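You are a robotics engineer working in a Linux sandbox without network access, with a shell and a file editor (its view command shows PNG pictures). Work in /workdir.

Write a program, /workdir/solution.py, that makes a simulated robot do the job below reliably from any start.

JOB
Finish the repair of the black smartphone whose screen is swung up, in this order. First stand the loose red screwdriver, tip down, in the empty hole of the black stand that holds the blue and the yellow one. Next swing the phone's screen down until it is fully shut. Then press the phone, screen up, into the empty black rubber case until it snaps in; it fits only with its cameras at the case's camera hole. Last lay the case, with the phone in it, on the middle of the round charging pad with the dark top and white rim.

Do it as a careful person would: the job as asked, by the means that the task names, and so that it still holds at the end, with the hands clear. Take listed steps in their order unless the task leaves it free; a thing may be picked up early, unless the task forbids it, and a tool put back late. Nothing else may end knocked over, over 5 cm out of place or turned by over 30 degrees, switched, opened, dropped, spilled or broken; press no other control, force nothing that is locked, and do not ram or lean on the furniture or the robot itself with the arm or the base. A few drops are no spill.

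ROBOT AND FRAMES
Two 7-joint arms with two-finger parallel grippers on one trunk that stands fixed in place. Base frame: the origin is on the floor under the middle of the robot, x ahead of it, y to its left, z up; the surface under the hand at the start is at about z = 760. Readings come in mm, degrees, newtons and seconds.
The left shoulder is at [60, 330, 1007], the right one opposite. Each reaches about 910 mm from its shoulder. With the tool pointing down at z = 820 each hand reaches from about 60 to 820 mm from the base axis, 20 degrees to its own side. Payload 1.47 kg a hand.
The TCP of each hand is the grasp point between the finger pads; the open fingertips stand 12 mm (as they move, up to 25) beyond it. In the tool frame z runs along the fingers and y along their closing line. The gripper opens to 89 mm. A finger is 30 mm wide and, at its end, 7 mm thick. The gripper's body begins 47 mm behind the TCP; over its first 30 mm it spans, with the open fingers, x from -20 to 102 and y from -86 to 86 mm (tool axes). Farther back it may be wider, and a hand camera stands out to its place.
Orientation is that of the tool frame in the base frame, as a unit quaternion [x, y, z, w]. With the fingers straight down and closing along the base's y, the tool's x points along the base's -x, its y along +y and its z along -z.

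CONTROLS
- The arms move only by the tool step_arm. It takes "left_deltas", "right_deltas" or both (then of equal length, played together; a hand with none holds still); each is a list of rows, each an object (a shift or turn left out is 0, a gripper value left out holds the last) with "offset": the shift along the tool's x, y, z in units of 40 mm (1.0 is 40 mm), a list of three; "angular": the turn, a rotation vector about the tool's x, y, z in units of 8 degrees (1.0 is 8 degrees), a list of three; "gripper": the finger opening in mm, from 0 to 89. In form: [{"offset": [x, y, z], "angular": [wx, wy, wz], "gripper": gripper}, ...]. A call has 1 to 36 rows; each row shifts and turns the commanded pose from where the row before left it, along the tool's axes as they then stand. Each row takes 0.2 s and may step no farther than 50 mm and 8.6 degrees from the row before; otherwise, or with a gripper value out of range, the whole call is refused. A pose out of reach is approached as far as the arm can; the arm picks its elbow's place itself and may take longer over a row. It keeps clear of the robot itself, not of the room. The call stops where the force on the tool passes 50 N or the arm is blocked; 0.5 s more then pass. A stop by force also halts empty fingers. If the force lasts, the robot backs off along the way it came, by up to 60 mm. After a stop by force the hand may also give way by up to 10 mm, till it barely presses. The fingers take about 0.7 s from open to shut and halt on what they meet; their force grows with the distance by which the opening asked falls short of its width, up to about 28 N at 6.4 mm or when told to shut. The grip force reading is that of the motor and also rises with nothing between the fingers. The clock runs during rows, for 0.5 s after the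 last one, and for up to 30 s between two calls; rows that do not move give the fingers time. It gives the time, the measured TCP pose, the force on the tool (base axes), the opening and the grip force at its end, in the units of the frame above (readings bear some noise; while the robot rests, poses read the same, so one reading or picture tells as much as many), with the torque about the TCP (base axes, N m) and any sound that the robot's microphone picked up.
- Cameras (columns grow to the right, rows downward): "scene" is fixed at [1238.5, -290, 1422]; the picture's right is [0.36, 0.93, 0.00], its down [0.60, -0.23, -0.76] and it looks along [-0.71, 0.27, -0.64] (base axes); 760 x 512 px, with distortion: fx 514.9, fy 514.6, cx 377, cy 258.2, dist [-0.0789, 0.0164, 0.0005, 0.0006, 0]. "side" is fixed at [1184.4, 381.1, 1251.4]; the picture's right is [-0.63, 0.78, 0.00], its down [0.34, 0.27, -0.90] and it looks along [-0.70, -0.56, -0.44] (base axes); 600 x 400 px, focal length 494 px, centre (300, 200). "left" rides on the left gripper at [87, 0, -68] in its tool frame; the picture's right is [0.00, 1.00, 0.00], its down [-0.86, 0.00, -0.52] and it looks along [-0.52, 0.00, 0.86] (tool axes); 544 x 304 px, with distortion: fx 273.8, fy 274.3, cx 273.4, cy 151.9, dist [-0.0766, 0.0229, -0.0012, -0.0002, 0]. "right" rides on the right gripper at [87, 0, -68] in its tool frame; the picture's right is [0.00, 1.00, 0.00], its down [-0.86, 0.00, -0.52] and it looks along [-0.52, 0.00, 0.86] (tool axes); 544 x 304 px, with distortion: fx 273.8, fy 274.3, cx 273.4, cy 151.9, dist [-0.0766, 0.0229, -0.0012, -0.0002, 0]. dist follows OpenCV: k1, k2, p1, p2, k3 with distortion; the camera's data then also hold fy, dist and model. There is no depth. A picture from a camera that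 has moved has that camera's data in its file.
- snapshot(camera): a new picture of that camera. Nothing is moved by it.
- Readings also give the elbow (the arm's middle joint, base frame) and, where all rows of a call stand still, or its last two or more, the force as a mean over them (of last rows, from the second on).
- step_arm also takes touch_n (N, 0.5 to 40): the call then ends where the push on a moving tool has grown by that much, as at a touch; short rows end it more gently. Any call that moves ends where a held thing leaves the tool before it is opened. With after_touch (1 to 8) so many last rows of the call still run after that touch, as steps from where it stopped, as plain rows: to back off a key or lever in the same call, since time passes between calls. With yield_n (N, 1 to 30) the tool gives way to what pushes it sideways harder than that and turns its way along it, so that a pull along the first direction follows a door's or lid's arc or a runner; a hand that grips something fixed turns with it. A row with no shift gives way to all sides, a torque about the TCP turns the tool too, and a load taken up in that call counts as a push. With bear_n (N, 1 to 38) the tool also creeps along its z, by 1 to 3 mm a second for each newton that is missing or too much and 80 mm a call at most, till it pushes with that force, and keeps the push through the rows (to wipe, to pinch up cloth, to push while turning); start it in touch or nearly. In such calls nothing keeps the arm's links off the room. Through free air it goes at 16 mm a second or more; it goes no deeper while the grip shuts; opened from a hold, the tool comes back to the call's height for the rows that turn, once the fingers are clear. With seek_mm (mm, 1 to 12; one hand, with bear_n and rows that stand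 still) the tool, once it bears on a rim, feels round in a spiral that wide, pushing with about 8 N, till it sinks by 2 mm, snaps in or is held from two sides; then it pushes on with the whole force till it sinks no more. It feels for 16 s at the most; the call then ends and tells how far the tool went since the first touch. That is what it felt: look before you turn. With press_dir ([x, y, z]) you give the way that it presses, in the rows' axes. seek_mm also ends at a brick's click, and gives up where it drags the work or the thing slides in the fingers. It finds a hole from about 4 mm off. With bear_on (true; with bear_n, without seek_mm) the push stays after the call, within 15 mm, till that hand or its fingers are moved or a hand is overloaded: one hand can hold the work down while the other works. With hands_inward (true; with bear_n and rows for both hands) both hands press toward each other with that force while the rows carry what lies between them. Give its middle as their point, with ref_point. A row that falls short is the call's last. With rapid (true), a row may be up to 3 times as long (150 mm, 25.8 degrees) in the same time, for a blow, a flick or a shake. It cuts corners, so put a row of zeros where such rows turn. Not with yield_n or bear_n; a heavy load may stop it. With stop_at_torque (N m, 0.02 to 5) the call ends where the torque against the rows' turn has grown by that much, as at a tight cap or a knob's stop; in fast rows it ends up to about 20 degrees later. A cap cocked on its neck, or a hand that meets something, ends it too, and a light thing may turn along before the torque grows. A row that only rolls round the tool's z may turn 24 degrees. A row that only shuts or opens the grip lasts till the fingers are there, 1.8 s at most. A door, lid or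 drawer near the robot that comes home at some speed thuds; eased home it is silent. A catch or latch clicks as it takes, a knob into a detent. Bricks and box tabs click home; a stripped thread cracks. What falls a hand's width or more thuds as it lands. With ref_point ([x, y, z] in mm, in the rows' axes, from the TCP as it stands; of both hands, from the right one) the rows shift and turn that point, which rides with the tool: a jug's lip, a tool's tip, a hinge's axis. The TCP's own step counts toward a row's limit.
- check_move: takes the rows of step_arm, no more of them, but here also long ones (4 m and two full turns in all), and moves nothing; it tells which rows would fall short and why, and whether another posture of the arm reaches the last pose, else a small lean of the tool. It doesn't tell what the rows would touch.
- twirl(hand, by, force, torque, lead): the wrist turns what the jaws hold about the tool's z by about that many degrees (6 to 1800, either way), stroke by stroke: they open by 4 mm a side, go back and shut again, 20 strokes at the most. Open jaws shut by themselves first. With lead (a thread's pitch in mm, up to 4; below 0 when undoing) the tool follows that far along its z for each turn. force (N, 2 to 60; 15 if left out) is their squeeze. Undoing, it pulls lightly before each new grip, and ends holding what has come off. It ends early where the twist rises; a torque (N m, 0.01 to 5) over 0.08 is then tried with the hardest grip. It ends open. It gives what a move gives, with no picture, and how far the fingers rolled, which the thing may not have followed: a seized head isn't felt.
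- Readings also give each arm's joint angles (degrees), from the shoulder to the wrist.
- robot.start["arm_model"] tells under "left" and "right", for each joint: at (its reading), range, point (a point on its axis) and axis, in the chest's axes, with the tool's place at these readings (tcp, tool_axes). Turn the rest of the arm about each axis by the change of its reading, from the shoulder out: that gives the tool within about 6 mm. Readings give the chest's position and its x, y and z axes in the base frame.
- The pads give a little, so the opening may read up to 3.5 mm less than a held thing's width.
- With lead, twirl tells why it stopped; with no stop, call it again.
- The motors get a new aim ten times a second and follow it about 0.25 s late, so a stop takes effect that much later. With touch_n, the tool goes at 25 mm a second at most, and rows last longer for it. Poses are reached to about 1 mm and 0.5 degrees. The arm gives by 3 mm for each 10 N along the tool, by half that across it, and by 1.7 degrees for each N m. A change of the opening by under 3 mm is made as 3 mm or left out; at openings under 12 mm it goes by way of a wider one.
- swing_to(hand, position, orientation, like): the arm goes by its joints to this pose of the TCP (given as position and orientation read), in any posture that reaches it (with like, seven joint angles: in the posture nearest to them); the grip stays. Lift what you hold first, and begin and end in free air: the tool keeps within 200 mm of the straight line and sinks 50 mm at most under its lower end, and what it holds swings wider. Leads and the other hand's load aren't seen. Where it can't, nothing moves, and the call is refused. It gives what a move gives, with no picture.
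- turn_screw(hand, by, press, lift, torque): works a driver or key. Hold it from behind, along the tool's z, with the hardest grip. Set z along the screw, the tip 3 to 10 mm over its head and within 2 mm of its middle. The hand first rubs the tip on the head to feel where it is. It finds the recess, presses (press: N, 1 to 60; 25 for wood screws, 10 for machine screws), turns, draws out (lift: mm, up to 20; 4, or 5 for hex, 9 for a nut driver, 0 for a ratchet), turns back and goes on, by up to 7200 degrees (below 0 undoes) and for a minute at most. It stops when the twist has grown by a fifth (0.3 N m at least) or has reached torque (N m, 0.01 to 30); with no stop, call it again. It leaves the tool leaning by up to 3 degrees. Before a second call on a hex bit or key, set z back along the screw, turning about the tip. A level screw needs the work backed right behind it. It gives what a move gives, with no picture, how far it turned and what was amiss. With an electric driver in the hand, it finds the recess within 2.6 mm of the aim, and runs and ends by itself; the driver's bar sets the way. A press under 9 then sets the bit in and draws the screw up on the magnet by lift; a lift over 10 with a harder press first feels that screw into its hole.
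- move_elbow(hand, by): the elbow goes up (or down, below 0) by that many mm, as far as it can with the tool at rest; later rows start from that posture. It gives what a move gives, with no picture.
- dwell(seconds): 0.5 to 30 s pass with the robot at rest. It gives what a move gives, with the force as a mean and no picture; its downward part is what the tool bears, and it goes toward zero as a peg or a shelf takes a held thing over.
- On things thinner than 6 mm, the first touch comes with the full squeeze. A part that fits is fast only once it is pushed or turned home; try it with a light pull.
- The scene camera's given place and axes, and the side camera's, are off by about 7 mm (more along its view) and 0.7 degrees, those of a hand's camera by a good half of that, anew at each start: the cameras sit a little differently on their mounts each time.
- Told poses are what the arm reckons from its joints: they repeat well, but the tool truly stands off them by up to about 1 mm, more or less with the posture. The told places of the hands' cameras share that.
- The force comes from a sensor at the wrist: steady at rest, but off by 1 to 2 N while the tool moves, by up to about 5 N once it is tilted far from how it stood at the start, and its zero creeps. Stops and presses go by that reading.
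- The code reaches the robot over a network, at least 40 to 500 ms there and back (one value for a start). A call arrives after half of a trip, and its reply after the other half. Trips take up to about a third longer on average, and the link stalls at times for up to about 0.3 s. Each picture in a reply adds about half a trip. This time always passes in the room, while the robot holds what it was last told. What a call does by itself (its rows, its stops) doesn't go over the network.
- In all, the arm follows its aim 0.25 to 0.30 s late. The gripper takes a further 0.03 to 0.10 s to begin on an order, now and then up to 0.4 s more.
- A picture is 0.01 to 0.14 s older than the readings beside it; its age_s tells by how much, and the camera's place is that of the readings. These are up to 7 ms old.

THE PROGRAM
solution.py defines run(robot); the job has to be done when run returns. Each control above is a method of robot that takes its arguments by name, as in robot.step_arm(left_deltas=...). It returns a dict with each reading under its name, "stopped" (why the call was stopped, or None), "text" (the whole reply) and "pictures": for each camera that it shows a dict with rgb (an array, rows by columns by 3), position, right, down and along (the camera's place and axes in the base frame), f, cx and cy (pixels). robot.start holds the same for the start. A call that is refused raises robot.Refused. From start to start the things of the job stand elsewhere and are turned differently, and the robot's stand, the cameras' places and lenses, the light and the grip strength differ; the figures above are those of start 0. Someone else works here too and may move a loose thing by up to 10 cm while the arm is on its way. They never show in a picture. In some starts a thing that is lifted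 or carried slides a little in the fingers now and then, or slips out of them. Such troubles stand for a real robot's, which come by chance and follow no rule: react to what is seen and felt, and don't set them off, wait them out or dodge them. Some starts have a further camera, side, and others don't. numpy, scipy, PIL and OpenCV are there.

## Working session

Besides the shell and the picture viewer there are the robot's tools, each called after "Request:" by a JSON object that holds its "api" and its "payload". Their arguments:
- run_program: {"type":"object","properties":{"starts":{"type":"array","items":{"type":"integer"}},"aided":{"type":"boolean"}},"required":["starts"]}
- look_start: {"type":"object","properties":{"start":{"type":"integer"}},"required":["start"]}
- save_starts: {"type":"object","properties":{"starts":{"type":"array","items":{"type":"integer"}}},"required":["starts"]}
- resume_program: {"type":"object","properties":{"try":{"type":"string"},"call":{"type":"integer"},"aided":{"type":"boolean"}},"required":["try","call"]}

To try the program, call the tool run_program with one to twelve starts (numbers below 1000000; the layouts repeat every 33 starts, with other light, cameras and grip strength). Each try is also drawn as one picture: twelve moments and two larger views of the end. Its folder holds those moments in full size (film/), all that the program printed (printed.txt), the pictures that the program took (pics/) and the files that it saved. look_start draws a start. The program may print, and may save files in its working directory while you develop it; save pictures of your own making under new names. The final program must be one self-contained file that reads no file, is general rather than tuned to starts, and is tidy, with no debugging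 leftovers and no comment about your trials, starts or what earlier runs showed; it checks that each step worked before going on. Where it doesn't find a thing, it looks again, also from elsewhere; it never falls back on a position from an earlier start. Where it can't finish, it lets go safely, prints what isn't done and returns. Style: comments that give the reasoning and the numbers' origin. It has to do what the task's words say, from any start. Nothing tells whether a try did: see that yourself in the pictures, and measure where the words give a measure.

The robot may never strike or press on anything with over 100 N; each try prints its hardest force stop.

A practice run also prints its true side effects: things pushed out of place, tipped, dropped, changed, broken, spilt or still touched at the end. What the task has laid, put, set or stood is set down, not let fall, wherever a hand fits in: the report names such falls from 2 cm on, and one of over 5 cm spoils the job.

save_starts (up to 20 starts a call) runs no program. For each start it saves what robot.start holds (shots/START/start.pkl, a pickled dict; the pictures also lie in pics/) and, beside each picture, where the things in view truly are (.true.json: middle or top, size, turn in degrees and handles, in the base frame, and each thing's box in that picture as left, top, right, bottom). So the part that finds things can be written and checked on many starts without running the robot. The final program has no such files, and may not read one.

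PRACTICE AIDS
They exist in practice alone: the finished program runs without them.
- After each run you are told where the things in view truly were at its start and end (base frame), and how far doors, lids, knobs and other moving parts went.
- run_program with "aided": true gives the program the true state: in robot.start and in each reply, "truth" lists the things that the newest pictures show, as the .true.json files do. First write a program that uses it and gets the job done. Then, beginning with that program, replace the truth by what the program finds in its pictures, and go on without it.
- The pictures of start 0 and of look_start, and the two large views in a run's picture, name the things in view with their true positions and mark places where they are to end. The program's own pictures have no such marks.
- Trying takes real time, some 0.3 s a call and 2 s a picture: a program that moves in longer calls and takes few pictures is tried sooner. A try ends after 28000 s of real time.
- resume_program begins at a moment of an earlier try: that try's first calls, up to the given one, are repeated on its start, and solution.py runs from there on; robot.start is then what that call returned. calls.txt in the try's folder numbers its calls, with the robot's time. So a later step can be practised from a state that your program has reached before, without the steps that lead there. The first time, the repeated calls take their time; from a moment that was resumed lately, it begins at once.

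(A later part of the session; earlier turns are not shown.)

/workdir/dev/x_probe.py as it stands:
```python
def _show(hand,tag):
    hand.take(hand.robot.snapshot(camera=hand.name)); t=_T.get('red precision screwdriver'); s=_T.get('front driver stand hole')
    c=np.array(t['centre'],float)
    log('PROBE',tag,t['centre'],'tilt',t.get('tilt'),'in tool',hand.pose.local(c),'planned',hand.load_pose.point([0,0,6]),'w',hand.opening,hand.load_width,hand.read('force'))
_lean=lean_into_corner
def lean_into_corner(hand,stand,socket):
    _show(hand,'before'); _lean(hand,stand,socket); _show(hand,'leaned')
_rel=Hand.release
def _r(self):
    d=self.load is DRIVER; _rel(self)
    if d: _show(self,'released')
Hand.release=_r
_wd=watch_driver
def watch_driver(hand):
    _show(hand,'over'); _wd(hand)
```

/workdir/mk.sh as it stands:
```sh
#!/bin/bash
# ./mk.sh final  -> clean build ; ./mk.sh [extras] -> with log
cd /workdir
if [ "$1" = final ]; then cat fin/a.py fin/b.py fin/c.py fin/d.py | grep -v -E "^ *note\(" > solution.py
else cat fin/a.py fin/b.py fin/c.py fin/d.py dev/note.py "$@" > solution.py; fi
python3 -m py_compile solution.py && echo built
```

View /workdir/runs/066_start210/film.png

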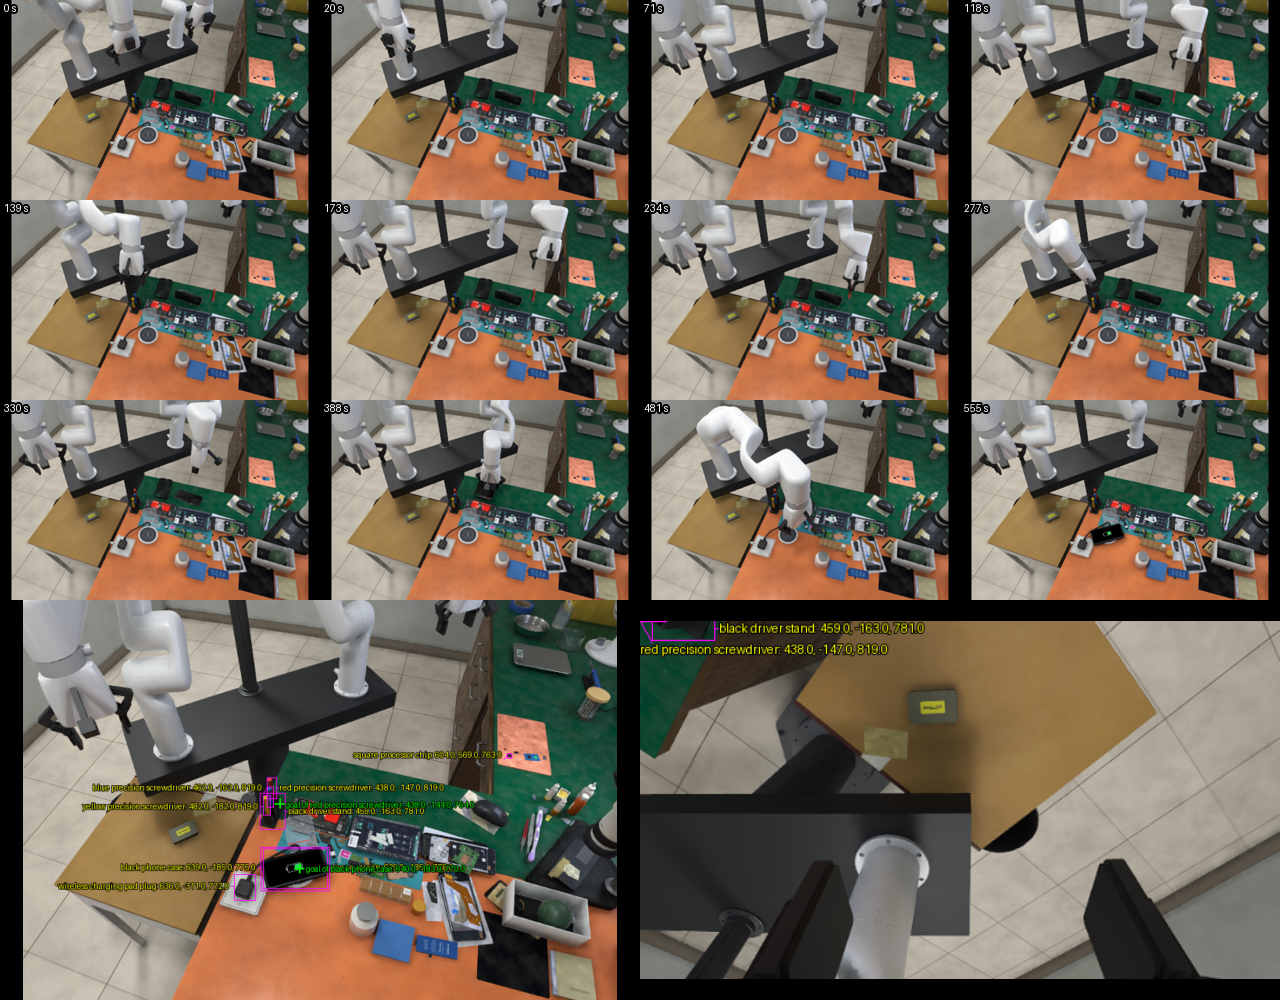

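Request:
{"api": "run_program", "payload": {"starts": [200,204,205,209,203], "aided": true}}

```text
start 200: the program ran to its end; ended at 163 s after 72 calls; force stops 0; side effects: none; picture: runs/067_start200/film.png
truly, at the start (base frame, mm): red precision screwdriver middle [643.0, 205.0, 766.0], turned -135.0 degrees; front driver stand hole top [475.0, -178.0, 764.0], turned -135.0 degrees; phone screen middle [600.0, 52.0, 804.0], turned to 95.0 degrees (shut 0.0, open 115.0); black phone case middle [448.0, -19.0, 765.0], turned 54.0 degrees; charging pad top [676.0, -217.0, 770.0], turned 168.0 degrees; blue precision screwdriver middle [498.0, -198.0, 819.0], turned -135.0 degrees; yellow precision screwdriver middle [518.0, -218.0, 819.0], turned -135.0 degrees; black driver stand middle [495.0, -198.0, 781.0], turned -135.0 degrees; black speaker module middle [560.0, -87.0, 772.0], turned 163.0 degrees; red phone battery middle [557.0, -84.0, 768.0], turned -139.0 degrees; case side button middle [400.0, -19.0, 765.0], slid to -0.0 (shut 0.0, open 1.0); opened phone middle [564.0, -92.0, 767.0], turned -139.0 degrees; black phone battery middle [570.0, 87.0, 763.0], turned -143.0 degrees; flat screen pouch middle [564.0, -91.0, 762.0], turned -134.0 degrees; grey loudspeaker middle [579.0, -155.0, 763.0], turned -135.0 degrees; black smartphone middle [577.0, 82.0, 763.0], turned -143.0 degrees
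truly, at the end (base frame, mm): red precision screwdriver middle [475.0, -182.0, 819.0], turned -5.0 degrees; front driver stand hole top [475.0, -179.0, 764.0], turned -135.0 degrees; phone screen middle [600.0, 52.0, 804.0], turned to 95.0 degrees (shut 0.0, open 115.0); black phone case middle [448.0, -19.0, 765.0], turned 54.0 degrees; charging pad top [676.0, -217.0, 770.0], turned 168.0 degrees; yellow precision screwdriver middle [518.0, -218.0, 819.0], turned -135.0 degrees; blue precision screwdriver middle [498.0, -198.0, 819.0], turned -135.0 degrees; black driver stand middle [495.0, -198.0, 781.0], turned -135.0 degrees
truly, parts that move: phone screen turns from 0 (shut) to 115 (open) degrees: 95 at the start, 95 to 95 on the way, 95 at the end; case side button slides from 0 (shut) to 1 (open) mm: -0 at the start, -0 to -0 on the way, -0 at the end; battery connector turns from 0 (shut) to 45 (open) degrees: 0 at the start, 0 to 0 on the way, 0 at the end; screen connector turns from 0 (shut) to 45 (open) degrees: 0 at the start, 0 to 0 on the way, 0 at the end; right mouse button slides from 0 (shut) to 1 (open) mm: -0 at the start, -0 to -0 on the way, -0 at the end; left mouse button slides from 0 (shut) to 1 (open) mm: -0 at the start, -0 to -0 on the way, -0 at the end

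start 204: the program ran to its end; ended at 222 s after 96 calls; force stops 0; side effects: none; picture: runs/067_start204/film.png
truly, at the start (base frame, mm): red precision screwdriver middle [643.0, 205.0, 766.0], turned -135.0 degrees; front driver stand hole top [475.0, -178.0, 764.0], turned -135.0 degrees; phone screen middle [600.0, 52.0, 804.0], turned to 95.0 degrees (shut 0.0, open 115.0); black phone case middle [414.0, 7.0, 765.0], turned -132.0 degrees; charging pad top [753.0, -414.0, 770.0], turned 126.0 degrees; blue precision screwdriver middle [498.0, -198.0, 819.0], turned -135.0 degrees; yellow precision screwdriver middle [518.0, -218.0, 819.0], turned -135.0 degrees; black driver stand middle [495.0, -198.0, 781.0], turned -135.0 degrees; black phone battery middle [570.0, 87.0, 763.0], turned -143.0 degrees; grey loudspeaker middle [579.0, -155.0, 763.0], turned -135.0 degrees; case side button middle [462.0, 2.0, 765.0], slid to -0.0 (shut 0.0, open 1.0); black speaker module middle [560.0, -87.0, 772.0], turned 163.0 degrees; clear zip bag middle [600.0, -163.0, 765.0], its own corners [[552.0, -109.0, 774.0], [529.0, -179.0, 768.0], [647.0, -217.0, 761.0], [670.0, -147.0, 762.0]], 100% lying open; black smartphone middle [577.0, 82.0, 763.0], turned -143.0 degrees; red phone battery middle [557.0, -84.0, 768.0], turned -139.0 degrees; opened phone middle [564.0, -92.0, 767.0], turned -139.0 degrees
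truly, at the end (base frame, mm): red precision screwdriver middle [475.0, -185.0, 817.0], turned -8.0 degrees; front driver stand hole top [475.0, -179.0, 764.0], turned -134.0 degrees; phone screen middle [600.0, 52.0, 804.0], turned to 95.0 degrees (shut 0.0, open 115.0); black phone case middle [414.0, 7.0, 765.0], turned -132.0 degrees; charging pad top [753.0, -414.0, 770.0], turned 126.0 degrees; yellow precision screwdriver middle [518.0, -218.0, 819.0], turned -134.0 degrees; blue precision screwdriver middle [498.0, -198.0, 819.0], turned -134.0 degrees; black driver stand middle [495.0, -198.0, 781.0], turned -134.0 degrees
truly, parts that move: phone screen turns from 0 (shut) to 115 (open) degrees: 95 at the start, 95 to 95 on the way, 95 at the end; case side button slides from 0 (shut) to 1 (open) mm: -0 at the start, -0 to -0 on the way, -0 at the end; battery connector turns from 0 (shut) to 45 (open) degrees: 0 at the start, 0 to 0 on the way, 0 at the end; screen connector turns from 0 (shut) to 45 (open) degrees: 0 at the start, 0 to 0 on the way, 0 at the end; right mouse button slides from 0 (shut) to 1 (open) mm: -0 at the start, -0 to -0 on the way, -0 at the end; left mouse button slides from 0 (shut) to 1 (open) mm: -0 at the start, -0 to -0 on the way, -0 at the end; mouse wheel turns from 0 (shut) to 360 (open) degrees: -0 at the start, -0 to -0 on the way, -0 at the end
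Trying to stand the red screwdriver in its hole: the red screwdriver slipped out of the fingers.

start 205: the program ran to its end; ended at 202 s after 73 calls; force stops 0; side effects: none; picture: runs/067_start205/film.png
truly, at the start (base frame, mm): red precision screwdriver middle [608.0, 170.0, 766.0], turned -135.0 degrees; front driver stand hole top [440.0, -213.0, 764.0], turned -135.0 degrees; phone screen middle [565.0, 17.0, 804.0], turned to 95.0 degrees (shut 0.0, open 115.0); black phone case middle [367.0, -104.0, 765.0], turned 135.0 degrees; charging pad top [641.0, -253.0, 770.0], turned -148.0 degrees; blue precision screwdriver middle [463.0, -233.0, 819.0], turned -135.0 degrees; yellow precision screwdriver middle [483.0, -253.0, 819.0], turned -135.0 degrees; black driver stand middle [460.0, -233.0, 781.0], turned -135.0 degrees; wireless charging pad cord middle [577.0, -313.0, 784.0]; grey loudspeaker middle [544.0, -191.0, 763.0], turned -135.0 degrees; clear zip bag middle [564.0, -198.0, 765.0], its own corners [[517.0, -145.0, 774.0], [494.0, -215.0, 768.0], [611.0, -252.0, 761.0], [634.0, -182.0, 762.0]], 100% lying open; black speaker module middle [525.0, -122.0, 772.0], turned 163.0 degrees; opened phone middle [528.0, -127.0, 767.0], turned -139.0 degrees; red phone battery middle [521.0, -119.0, 768.0], turned -139.0 degrees; case side button middle [359.0, -151.0, 765.0], slid to -0.0 (shut 0.0, open 1.0); flat screen pouch middle [529.0, -126.0, 762.0], turned -134.0 degrees
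truly, at the end (base frame, mm): red precision screwdriver middle [446.0, -213.0, 817.0], turned 73.0 degrees; front driver stand hole top [440.0, -213.0, 764.0], turned -135.0 degrees; phone screen middle [565.0, 17.0, 804.0], turned to 95.0 degrees (shut 0.0, open 115.0); black phone case middle [367.0, -104.0, 765.0], turned 135.0 degrees; charging pad top [641.0, -253.0, 770.0], turned -148.0 degrees; yellow precision screwdriver middle [483.0, -253.0, 819.0], turned -135.0 degrees; blue precision screwdriver middle [463.0, -233.0, 819.0], turned -135.0 degrees; black driver stand middle [460.0, -233.0, 781.0], turned -135.0 degrees; wireless charging pad cord middle [577.0, -313.0, 784.0]; salmon soldering mat middle [582.0, 585.0, 761.0], turned -135.0 degrees; wireless charging pad plug middle [636.0, -382.0, 772.0], turned -135.0 degrees; case side button middle [359.0, -151.0, 765.0], slid to -0.0 (shut 0.0, open 1.0)
truly, parts that move: phone screen turns from 0 (shut) to 115 (open) degrees: 95 at the start, 95 to 95 on the way, 95 at the end; case side button slides from 0 (shut) to 1 (open) mm: -0 at the start, -0 to -0 on the way, -0 at the end; screen connector turns from 0 (shut) to 45 (open) degrees: 0 at the start, 0 to 0 on the way, 0 at the end; battery connector turns from 0 (shut) to 45 (open) degrees: 0 at the start, 0 to 0 on the way, 0 at the end; right mouse button slides from 0 (shut) to 1 (open) mm: -0 at the start, -0 to -0 on the way, -0 at the end; left mouse button slides from 0 (shut) to 1 (open) mm: -0 at the start, -0 to -0 on the way, -0 at the end; mouse wheel turns from 0 (shut) to 360 (open) degrees: -0 at the start, -0 to -0 on the way, -0 at the end

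start 209: the program ran to its end; ended at 255 s after 96 calls; force stops 0; side effects: none; picture: runs/067_start209/film.png
truly, at the start (base frame, mm): red precision screwdriver middle [608.0, 241.0, 766.0], turned -135.0 degrees; front driver stand hole top [440.0, -143.0, 764.0], turned -135.0 degrees; phone screen middle [565.0, 88.0, 804.0], turned to 95.0 degrees (shut 0.0, open 115.0); black phone case middle [394.0, 35.0, 765.0], turned -144.0 degrees; charging pad top [640.0, -182.0, 770.0], turned -171.0 degrees; blue precision screwdriver middle [463.0, -163.0, 819.0], turned -135.0 degrees; yellow precision screwdriver middle [483.0, -182.0, 819.0], turned -135.0 degrees; black driver stand middle [460.0, -163.0, 781.0], turned -135.0 degrees; black speaker module middle [525.0, -51.0, 772.0], turned 163.0 degrees; red phone battery middle [521.0, -49.0, 768.0], turned -139.0 degrees; opened phone middle [528.0, -56.0, 767.0], turned -139.0 degrees; flat screen pouch middle [529.0, -56.0, 762.0], turned -134.0 degrees; grey loudspeaker middle [544.0, -120.0, 763.0], turned -135.0 degrees; black phone battery middle [535.0, 122.0, 763.0], turned -143.0 degrees; battery connector middle [543.0, 94.0, 764.0], turned to 0.0 degrees (shut 0.0, open 45.0); black smartphone middle [542.0, 118.0, 763.0], turned -143.0 degrees
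truly, at the end (base frame, mm): red precision screwdriver middle [440.0, -146.0, 819.0], turned 10.0 degrees; front driver stand hole top [440.0, -143.0, 764.0], turned -135.0 degrees; phone screen middle [565.0, 88.0, 804.0], turned to 95.0 degrees (shut 0.0, open 115.0); black phone case middle [394.0, 35.0, 765.0], turned -144.0 degrees; charging pad top [640.0, -182.0, 770.0], turned -171.0 degrees; yellow precision screwdriver middle [483.0, -182.0, 819.0], turned -135.0 degrees; blue precision screwdriver middle [463.0, -163.0, 819.0], turned -135.0 degrees; wireless charging pad cord middle [579.0, -230.0, 785.0]; black driver stand middle [460.0, -163.0, 781.0], turned -135.0 degrees; wireless charging pad plug middle [636.0, -311.0, 772.0], turned -135.0 degrees
truly, parts that move: phone screen turns from 0 (shut) to 115 (open) degrees: 95 at the start, 95 to 95 on the way, 95 at the end; battery connector turns from 0 (shut) to 45 (open) degrees: 0 at the start, 0 to 0 on the way, 0 at the end; screen connector turns from 0 (shut) to 45 (open) degrees: 0 at the start, 0 to 0 on the way, 0 at the end; case side button slides from 0 (shut) to 1 (open) mm: -0 at the start, -0 to -0 on the way, -0 at the end; right mouse button slides from 0 (shut) to 1 (open) mm: -0 at the start, -0 to -0 on the way, -0 at the end; left mouse button slides from 0 (shut) to 1 (open) mm: -0 at the start, -0 to -0 on the way, -0 at the end; mouse wheel turns from 0 (shut) to 360 (open) degrees: -0 at the start, -0 to -0 on the way, -0 at the end
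Trying to stand the red screwdriver in its hole: the red screwdriver slipped out of the fingers.

start 203: the program ran to its end; ended at 464 s after 164 calls; force stops 0; side effects: none; picture: runs/067_start203/film.png
truly, at the start (base frame, mm): red precision screwdriver middle [573.0, 205.0, 766.0], turned -135.0 degrees; front driver stand hole top [404.0, -178.0, 764.0], turned -135.0 degrees; phone screen middle [530.0, 52.0, 804.0], turned to 95.0 degrees (shut 0.0, open 115.0); black phone case middle [376.0, -11.0, 765.0], turned 120.0 degrees; charging pad top [605.0, -217.0, 770.0], turned -176.0 degrees; yellow precision screwdriver middle [447.0, -218.0, 819.0], turned -135.0 degrees; blue precision screwdriver middle [428.0, -198.0, 819.0], turned -135.0 degrees; wireless charging pad cord middle [545.0, -263.0, 784.0]; clear zip bag middle [529.0, -163.0, 765.0], its own corners [[482.0, -110.0, 774.0], [459.0, -180.0, 768.0], [576.0, -217.0, 761.0], [599.0, -147.0, 761.0]], 100% lying open; black driver stand middle [424.0, -198.0, 781.0], turned -135.0 degrees; grey loudspeaker middle [509.0, -155.0, 763.0], turned -135.0 degrees; wireless charging pad middle [605.0, -217.0, 765.0], turned -176.0 degrees; grey earpiece flex middle [561.0, -150.0, 762.0], turned -135.0 degrees; black sub board middle [544.0, -133.0, 762.0], turned -135.0 degrees; small chip card middle [580.0, -137.0, 762.0], turned -136.0 degrees; opened phone middle [493.0, -92.0, 767.0], turned -139.0 degrees
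truly, at the end (base frame, mm): red precision screwdriver middle [404.0, -184.0, 818.0], turned 89.0 degrees; front driver stand hole top [405.0, -178.0, 764.0], turned -135.0 degrees; phone screen middle [530.0, 52.0, 804.0], turned to 95.0 degrees (shut 0.0, open 115.0); black phone case middle [376.0, -11.0, 765.0], turned 120.0 degrees; charging pad top [605.0, -217.0, 770.0], turned -176.0 degrees; yellow precision screwdriver middle [448.0, -218.0, 819.0], turned -135.0 degrees; blue precision screwdriver middle [428.0, -198.0, 819.0], turned -135.0 degrees; wireless charging pad cord middle [545.0, -263.0, 784.0]; black driver stand middle [425.0, -198.0, 781.0], turned -135.0 degrees; wireless charging pad plug middle [601.0, -346.0, 772.0], turned -135.0 degrees
truly, parts that move: phone screen turns from 0 (shut) to 115 (open) degrees: 95 at the start, 95 to 95 on the way, 95 at the end; battery connector turns from 0 (shut) to 45 (open) degrees: 0 at the start, 0 to 0 on the way, 0 at the end; screen connector turns from 0 (shut) to 45 (open) degrees: 0 at the start, 0 to 0 on the way, 0 at the end; right mouse button slides from 0 (shut) to 1 (open) mm: -0 at the start, -0 to -0 on the way, -0 at the end; left mouse button slides from 0 (shut) to 1 (open) mm: -0 at the start, -0 to -0 on the way, -0 at the end; phone power key slides from 0 (shut) to 1 (open) mm: -0 at the start, -0 to -0 on the way, -0 at the end; mouse wheel turns from 0 (shut) to 360 (open) degrees: -0 at the start, -0 to -0 on the way, -0 at the end; case side button slides from 0 (shut) to 1 (open) mm: -0 at the start, -0 to -0 on the way, -0 at the end
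Trying to stand the red screwdriver in its hole: the red screwdriver slipped out of the fingers.
Trying to stand the red screwdriver in its hole: the red screwdriver is not where it was.
```

```bash
cd /workdir && for d in runs/067*; do echo == $d; grep -E "PROBE|!!|STOP|REACH|carry|watch" $d/log.txt | cut -c1-190 | head -16; done; ./mk.sh dev/x_probe.py
```

```text
== runs/067_start200
t117 #47 carry  6 -45 89.92 False [0, 0, 0, 0, 0, 0, 0, 0, 0, 0]
t122 #49 carry  1 0 89.92 False [0, 0, 0, 0, 0]
t129 #51 PROBE over [476.0, -179.0, 875.0] tilt 0 in tool [11.9 -0.3 34.2] planned [11.6 -1.6 33.7] w 9.7 9.7 [-0.4  0.   0. ]
t129 #52 watch red screwdriver [ 476.2 -184.8  872.1] yaw 165.5 ERR [ 0.3  0.2 -2.9] -99.5 tilt 0/90 0.84 [-3.4  1.7 -0. ]
t139 #59 PROBE before [474.0, -178.0, 819.0] tilt 1 in tool [12.4 -1.  33.9] planned [14.5 -0.1 35.4] w 9.7 9.7 [ 0.  -0.1  0.8]
t143 #62 PROBE leaned [475.0, -182.0, 819.0] tilt 4 in tool [11.9 -0.3 34.6] planned [14.5 -0.1 35.4] w 9.7 9.7 [-0.4 -0.1  0.4]
t144 #64 PROBE released [475.0, -182.0, 819.0] tilt 4 in tool [11.8 -0.2 34.6] planned [14.5 -0.1 35.4] w 23.5 9.7 [-0.5  0.1  0. ]
== runs/067_start203
t143 #49 carry  6 -45 159.93 True [0, 0, 0, 0, 0, 0, 0, 0, 0, 0, 0]
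t149 #50    STOP stopped in row 13 (left hand): the held thing left the tool; the commanded pose is now the measured 
t149 #50 !! Trying to stand the red screwdriver in its hole: the red screwdriver slipped out of the fingers.
t150 #52 PROBE released [672.0, 79.0, 782.0] tilt 91 in tool [-46.2 -27.5  25.5] planned [11.8  0.5 34.1] w 14.0 9.5 [ 0.3 -0.2  0.4]
t237 #79 PROBE released [574.0, 203.0, 766.0] tilt 90 in tool [-11.7  -0.4  21. ] planned [12.  -0.1 19.9] w 24.0 10.5 [0.  0.1 0.2]
t270 #92 !! Trying to stand the red screwdriver in its hole: the red screwdriver is not where it was.
t362 #119 PROBE released [591.0, 187.0, 766.0] tilt 90 in tool [11.7 -0.9 19. ] planned [12.  -0.1 19.6] w 24.8 10.5 [0.6 0.2 0.7]
t404 #139 carry  6 -45 89.67 False [0, 0, 0, 0, 0, 0, 0, 0, 0, 0]
t411 #141 carry  1 0 89.67 False [0, 0, 0, 0, 0]
t419 #143 PROBE over [406.0, -177.0, 880.0] tilt 1 in tool [ 8.2  0.8 30.9] planned [10.7 -0.6 33.6] w 10.0 10.0 [ 0.6 -0.4  0.5]
t419 #144 watch red screwdriver [ 404.9 -184.1  877. ] yaw 41.5 ERR [-1.1 -1.1 -3. ] 45.5 tilt 1/90 1.0 [ 0.5  0.3 -0. ]
t432 #151 PROBE before [406.0, -178.0, 819.0] tilt 1 in tool [ 7.8  0.6 31.2] planned [10.2 -0.3 33.3] w 10.0 10.0 [ 0.9 -0.7  1.1]
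t438 #154 PROBE leaned [406.0, -181.0, 819.0] tilt 5 in tool [ 7.8  1.1 30.9] planned [10.2 -0.3 33.3] w 10.0 10.0 [ 0.8 -0.4  1. ]
t440 #156 PROBE released [404.0, -184.0, 818.0] tilt 13 in tool [ 7.  -0.9 33.9] planned [10.2 -0.3 33.3] w 23.5 10.0 [ 0.8 -0.5  0.7]
== runs/067_start204
t124 #45    STOP stopped in row 4 (left hand): the held thing left the tool; the commanded pose is now the measured o
t124 #45 !! Trying to stand the red screwdriver in its hole: the red screwdriver slipped out of the fingers.
t125 #47 PROBE released [641.0, 209.0, 766.0] tilt 90 in tool [-13.1  -0.9  64.4] planned [12.7  0.3 34.4] w 14.1 10.1 [0.2 0.1 0.2]
t172 #71 carry  6 -45 90.02 False [0, 0, 0, 0, 0, 0, 0, 0, 0, 0]
t178 #73 carry  1 0 90.02 False [0, 0, 0, 0, 0]
t186 #75 PROBE over [475.0, -176.0, 874.0] tilt 0 in tool [12.4  0.3 34. ] planned [11.1 -0.9 33.8] w 9.7 9.7 [ 0.2  0.  -0.1]
t186 #76 watch red screwdriver [ 474.7 -182.4  871.3] yaw 147.9 ERR [-0.3 -0.4 -2.7] -113.1 tilt 0/90 0.83 [-3.9  1.  -0. ]
t197 #83 PROBE before [475.0, -178.0, 819.0] tilt 1 in tool [12.3 -0.  34.5] planned [14.5 -0.  35.8] w 9.7 9.7 [-0.1 -0.2  0.7]
t202 #86 PROBE leaned [475.0, -181.0, 819.0] tilt 4 in tool [12.2  0.4 34.5] planned [14.5 -0.  35.8] w 9.7 9.7 [ 0.1 -0.4  0.6]
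t203 #88 PROBE released [475.0, -185.0, 817.0] tilt 15 in tool [11.5  0.5 38.9] planned [14.5 -0.  35.8] w 23.6 9.7 [-0.2 -0.2  0.3]
== runs/067_start205
t144 #48 carry  6 -45 160.05 False [0, 0, 0, 0, 0, 0, 0, 0, 0, 0]
t150 #50 carry  1 0 160.05 False [0, 0, 0, 0, 0]
t157 #52 PROBE over [440.0, -215.0, 873.0] tilt 2 in tool [12.8 -0.2 35.7] planned [11.2  0.5 33.4] w 9.5 9.5 [0.6 0.8 0. ]
t157 #53 watch red screwdriver [ 444.7 -216.   874.1] yaw -89.9 ERR [-0.9  1.   1.2] -69.9 tilt 2/90 0.82 [-1.3  0.1  0. ]
t170 #60 PROBE before [440.0, -215.0, 819.0] tilt 2 in tool [12.9 -0.3 35.1] planned [12.4  0.4 34.1] w 9.5 9.5 [0.4 0.8 1. ]
t176 #63 PROBE leaned [444.0, -214.0, 819.0] tilt 8 in tool [12.5  0.1 34.8] planned [12.4  0.4 34.1] w 9.5 9.5 [0.4 0.7 0.9]
t178 #65 PROBE released [446.0, -213.0, 817.0] tilt 15 in tool [13.4  1.6 37.2] planned [12.4  0.4 34.1] w 23.5 9.5 [0.1 0.8 0.6]
== runs/067_start209
t140 #45    STOP stopped in row 4 (left hand): the held thing left the tool; the commanded pose is now the measured o
t140 #45 !! Trying to stand the red screwdriver in its hole: the red screwdriver slipped out of the fingers.
t141 #47 PROBE released [606.0, 242.0, 766.0] tilt 90 in tool [-13.4   0.8  61.9] planned [12.1  0.3 34.1] w 14.1 9.9 [ 1.8 -0.2 -0.5]
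t198 #71 carry  6 -45 90.17 False [0, 0, 0, 0, 0, 0, -1, 0, 0, 0]
t204 #73 carry  1 0 90.17 False [0, -1, 0, 0, 0]
t212 #75 PROBE over [441.0, -142.0, 872.0] tilt 2 in tool [13.3 -0.3 35.1] planned [10.3 -0.3 33.3] w 9.6 9.6 [ 0.1 -0.8  1.3]
t212 #76 watch red screwdriver [ 441.5 -148.1  870.7] yaw 31.8 ERR [ 0.4 -0.1 -1.3] 110.8 tilt 2/90 0.83 [-4.8  0.3 -0. ]
t226 #83 PROBE before [440.0, -142.0, 819.0] tilt 1 in tool [12.9 -0.  34.2] planned [14.4  0.1 35.8] w 9.6 9.6 [ 0.2 -0.5  1.7]
t231 #86 PROBE leaned [440.0, -146.0, 819.0] tilt 2 in tool [12.5 -0.2 35.1] planned [14.4  0.1 35.8] w 9.6 9.6 [ 0.1 -0.8  1.7]
t233 #88 PROBE released [440.0, -146.0, 819.0] tilt 2 in tool [12.5 -0.2 35.1] planned [14.4  0.1 35.8] w 23.7 9.6 [-0.1 -0.6  1.4]
built
```

Request:
{"api": "run_program", "payload": {"starts": [210], "aided": true}}

```text
start 210: the program ran to its end; ended at 509 s after 245 calls; force stops 0; side effects: none; picture: runs/068_start210/film.png
truly, at the start (base frame, mm): red precision screwdriver middle [608.0, 241.0, 766.0], turned -135.0 degrees; front driver stand hole top [440.0, -143.0, 764.0], turned -135.0 degrees; phone screen middle [565.0, 88.0, 804.0], turned to 95.0 degrees (shut 0.0, open 115.0); black phone case middle [417.0, 28.0, 765.0], turned 138.0 degrees; charging pad top [640.0, -183.0, 770.0], turned 149.0 degrees; blue precision screwdriver middle [463.0, -163.0, 819.0], turned -135.0 degrees; yellow precision screwdriver middle [483.0, -182.0, 819.0], turned -135.0 degrees; black driver stand middle [460.0, -163.0, 781.0], turned -135.0 degrees; grey loudspeaker middle [544.0, -120.0, 763.0], turned -135.0 degrees; black speaker module middle [525.0, -51.0, 772.0], turned 163.0 degrees; clear zip bag middle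 [563.0, -130.0, 765.0], its own corners [[515.0, -77.0, 774.0], [493.0, -147.0, 767.0], [611.0, -183.0, 761.0], [633.0, -112.0, 762.0]], 100% lying open; red phone battery middle [521.0, -49.0, 768.0], turned -139.0 degrees; opened phone middle [528.0, -56.0, 767.0], turned -139.0 degrees; wireless charging pad cord middle [595.0, -213.0, 782.0]; case side button middle [412.0, -19.0, 765.0], slid to -0.0 (shut 0.0, open 1.0); black phone battery middle [535.0, 122.0, 763.0], turned -143.0 degrees
truly, at the end (base frame, mm): red precision screwdriver middle [438.0, -148.0, 819.0], turned -26.0 degrees; front driver stand hole top [438.0, -144.0, 764.0], turned -133.0 degrees; phone screen middle [640.0, -185.0, 778.0], turned to -0.0 degrees (shut 0.0, open 115.0); black phone case middle [640.0, -185.0, 775.0], turned 78.0 degrees; charging pad top [640.0, -183.0, 770.0], turned 150.0 degrees; yellow precision screwdriver middle [482.0, -183.0, 819.0], turned -133.0 degrees; blue precision screwdriver middle [462.0, -163.0, 819.0], turned -133.0 degrees; square processor chip middle [604.0, 569.0, 763.0], turned -127.0 degrees; black driver stand middle [458.0, -164.0, 781.0], turned -133.0 degrees; wireless charging pad plug middle [636.0, -311.0, 772.0], turned -135.0 degrees
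truly, parts that move: phone screen turns from 0 (shut) to 115 (open) degrees: 95 at the start, -0 to 95 on the way, -0 at the end; case side button slides from 0 (shut) to 1 (open) mm: -0 at the start, -0 to -0 on the way, -0 at the end; battery connector turns from 0 (shut) to 45 (open) degrees: 0 at the start, 0 to 0 on the way, 0 at the end; screen connector turns from 0 (shut) to 45 (open) degrees: 0 at the start, 0 to 0 on the way, 0 at the end; right mouse button slides from 0 (shut) to 1 (open) mm: -0 at the start, -0 to -0 on the way, -0 at the end; left mouse button slides from 0 (shut) to 1 (open) mm: -0 at the start, -0 to -0 on the way, -0 at the end; mouse wheel turns from 0 (shut) to 360 (open) degrees: -0 at the start, -0 to -0 on the way, -0 at the end; phone power key slides from 0 (shut) to 1 (open) mm: -0 at the start, -0 to -0 on the way, -0 at the end
Trying to stand the red screwdriver in its hole: the red screwdriver slipped out of the fingers.
Trying to press the phone into its case: the shut phone slipped out of the fingers.
```

```bash
cd /workdir && for d in runs/068*; do echo == $d; grep -E "PROBE|!!|STOP|REACH|carry|watch" $d/log.txt | cut -c1-190 | head -26; done
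```

```text
== runs/068_start210
t133 #47    STOP stopped in row 4 (left hand): the held thing left the tool; the commanded pose is now the measured o
t133 #47 !! Trying to stand the red screwdriver in its hole: the red screwdriver slipped out of the fingers.
t134 #49 PROBE released [602.0, 242.0, 766.0] tilt 90 in tool [-14.    3.2  63.3] planned [11.7 -0.2 33.8] w 14.0 10.0 [ 0.  -0.3  0.6]
t186 #75 carry  6 -45 89.79 False [0, 0, 0, 0, 0, 0, 0, 0, 0, 0]
t192 #77 carry  1 0 89.79 False [0, 0, 0, 0, 0]
t200 #79 PROBE over [438.0, -144.0, 876.0] tilt 2 in tool [ 9.1  0.  34.7] planned [10.9  0.2 33.7] w 9.6 10.0 [0.  0.2 1.3]
t200 #80 watch red screwdriver [ 437.8 -148.3  874.3] yaw -79.8 ERR [-0.2  0.7 -1.7] 36.2 tilt 2/90 1.0 [-0.7 -0.5 -0. ]
t212 #87 PROBE before [438.0, -144.0, 819.0] tilt 1 in tool [ 9.6  0.3 33.5] planned [11.5 -0.2 34. ] w 9.6 10.0 [-0.1  0.1  1.8]
t216 #90 PROBE leaned [438.0, -147.0, 819.0] tilt 3 in tool [ 9.9  0.5 32.9] planned [11.5 -0.2 34. ] w 9.6 10.0 [0.2 0.3 1.4]
t218 #92 PROBE released [438.0, -148.0, 819.0] tilt 3 in tool [ 9.3  0.6 33.8] planned [11.5 -0.2 34. ] w 23.6 10.0 [-0.3  0.2  1.1]
t319 #136 watch shut phone [539.9 117.1 760. ] yaw 37.7 ERR [-2.1 -0.9 -0. ] 0.7 tilt 0/-0 0.63 [-1.8  0.7 -0. ]
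t326 #142 watch shut phone [404.2  -8.1 789.4] yaw -43.0 ERR [-0.8  1.9 -0.6] 0.0 tilt 0/0 0.82 [ 0.7  0.8 -0. ]
t339 #151    STOP stopped in row 4 (left hand): the held thing left the tool; the commanded pose is now the measured o
t339 #151 !! Trying to press the phone into its case: the shut phone slipped out of the fingers.
t396 #188 watch shut phone [449.6  44.4 789.5] yaw -42.8 ERR [-1.4  1.4 -0.5] -0.8 tilt 5/0 0.92 [-1.1 -1.3 -0. ]
```

```bash
cd /workdir && ls && wc -l fin/*.py && cat mk.sh && ls runs | tail -30
```

```text
__pycache__
dev
fin
lg.sh
lg2.sh
mk.sh
old
pics
runs
sheet.py
shots
sm.sh
solution.py
src
start0
t.sh
tilt.sh
up.py
v
  655 fin/a.py
  362 fin/b.py
  524 fin/c.py
  269 fin/d.py
 1810 total
#!/bin/bash
# ./mk.sh final  -> clean build ; ./mk.sh [extras] -> with log
cd /workdir
if [ "$1" = final ]; then cat fin/a.py fin/b.py fin/c.py fin/d.py | grep -v -E "^ *note\(" > solution.py
else cat fin/a.py fin/b.py fin/c.py fin/d.py dev/note.py "$@" > solution.py; fi
python3 -m py_compile solution.py && echo built
058_start69
058_start94
058_start99
059_start4
060_start4
061_start4
062_start4
063_start99
064_start69
065_start48
065_start51
065_start81
065_start99
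066_start200
066_start201
066_start202
066_start203
066_start204
066_start205
066_start206
066_start207
066_start208
066_start209
066_start210
067_start200
067_start203
067_start204
067_start205
067_start209
068_start210
```

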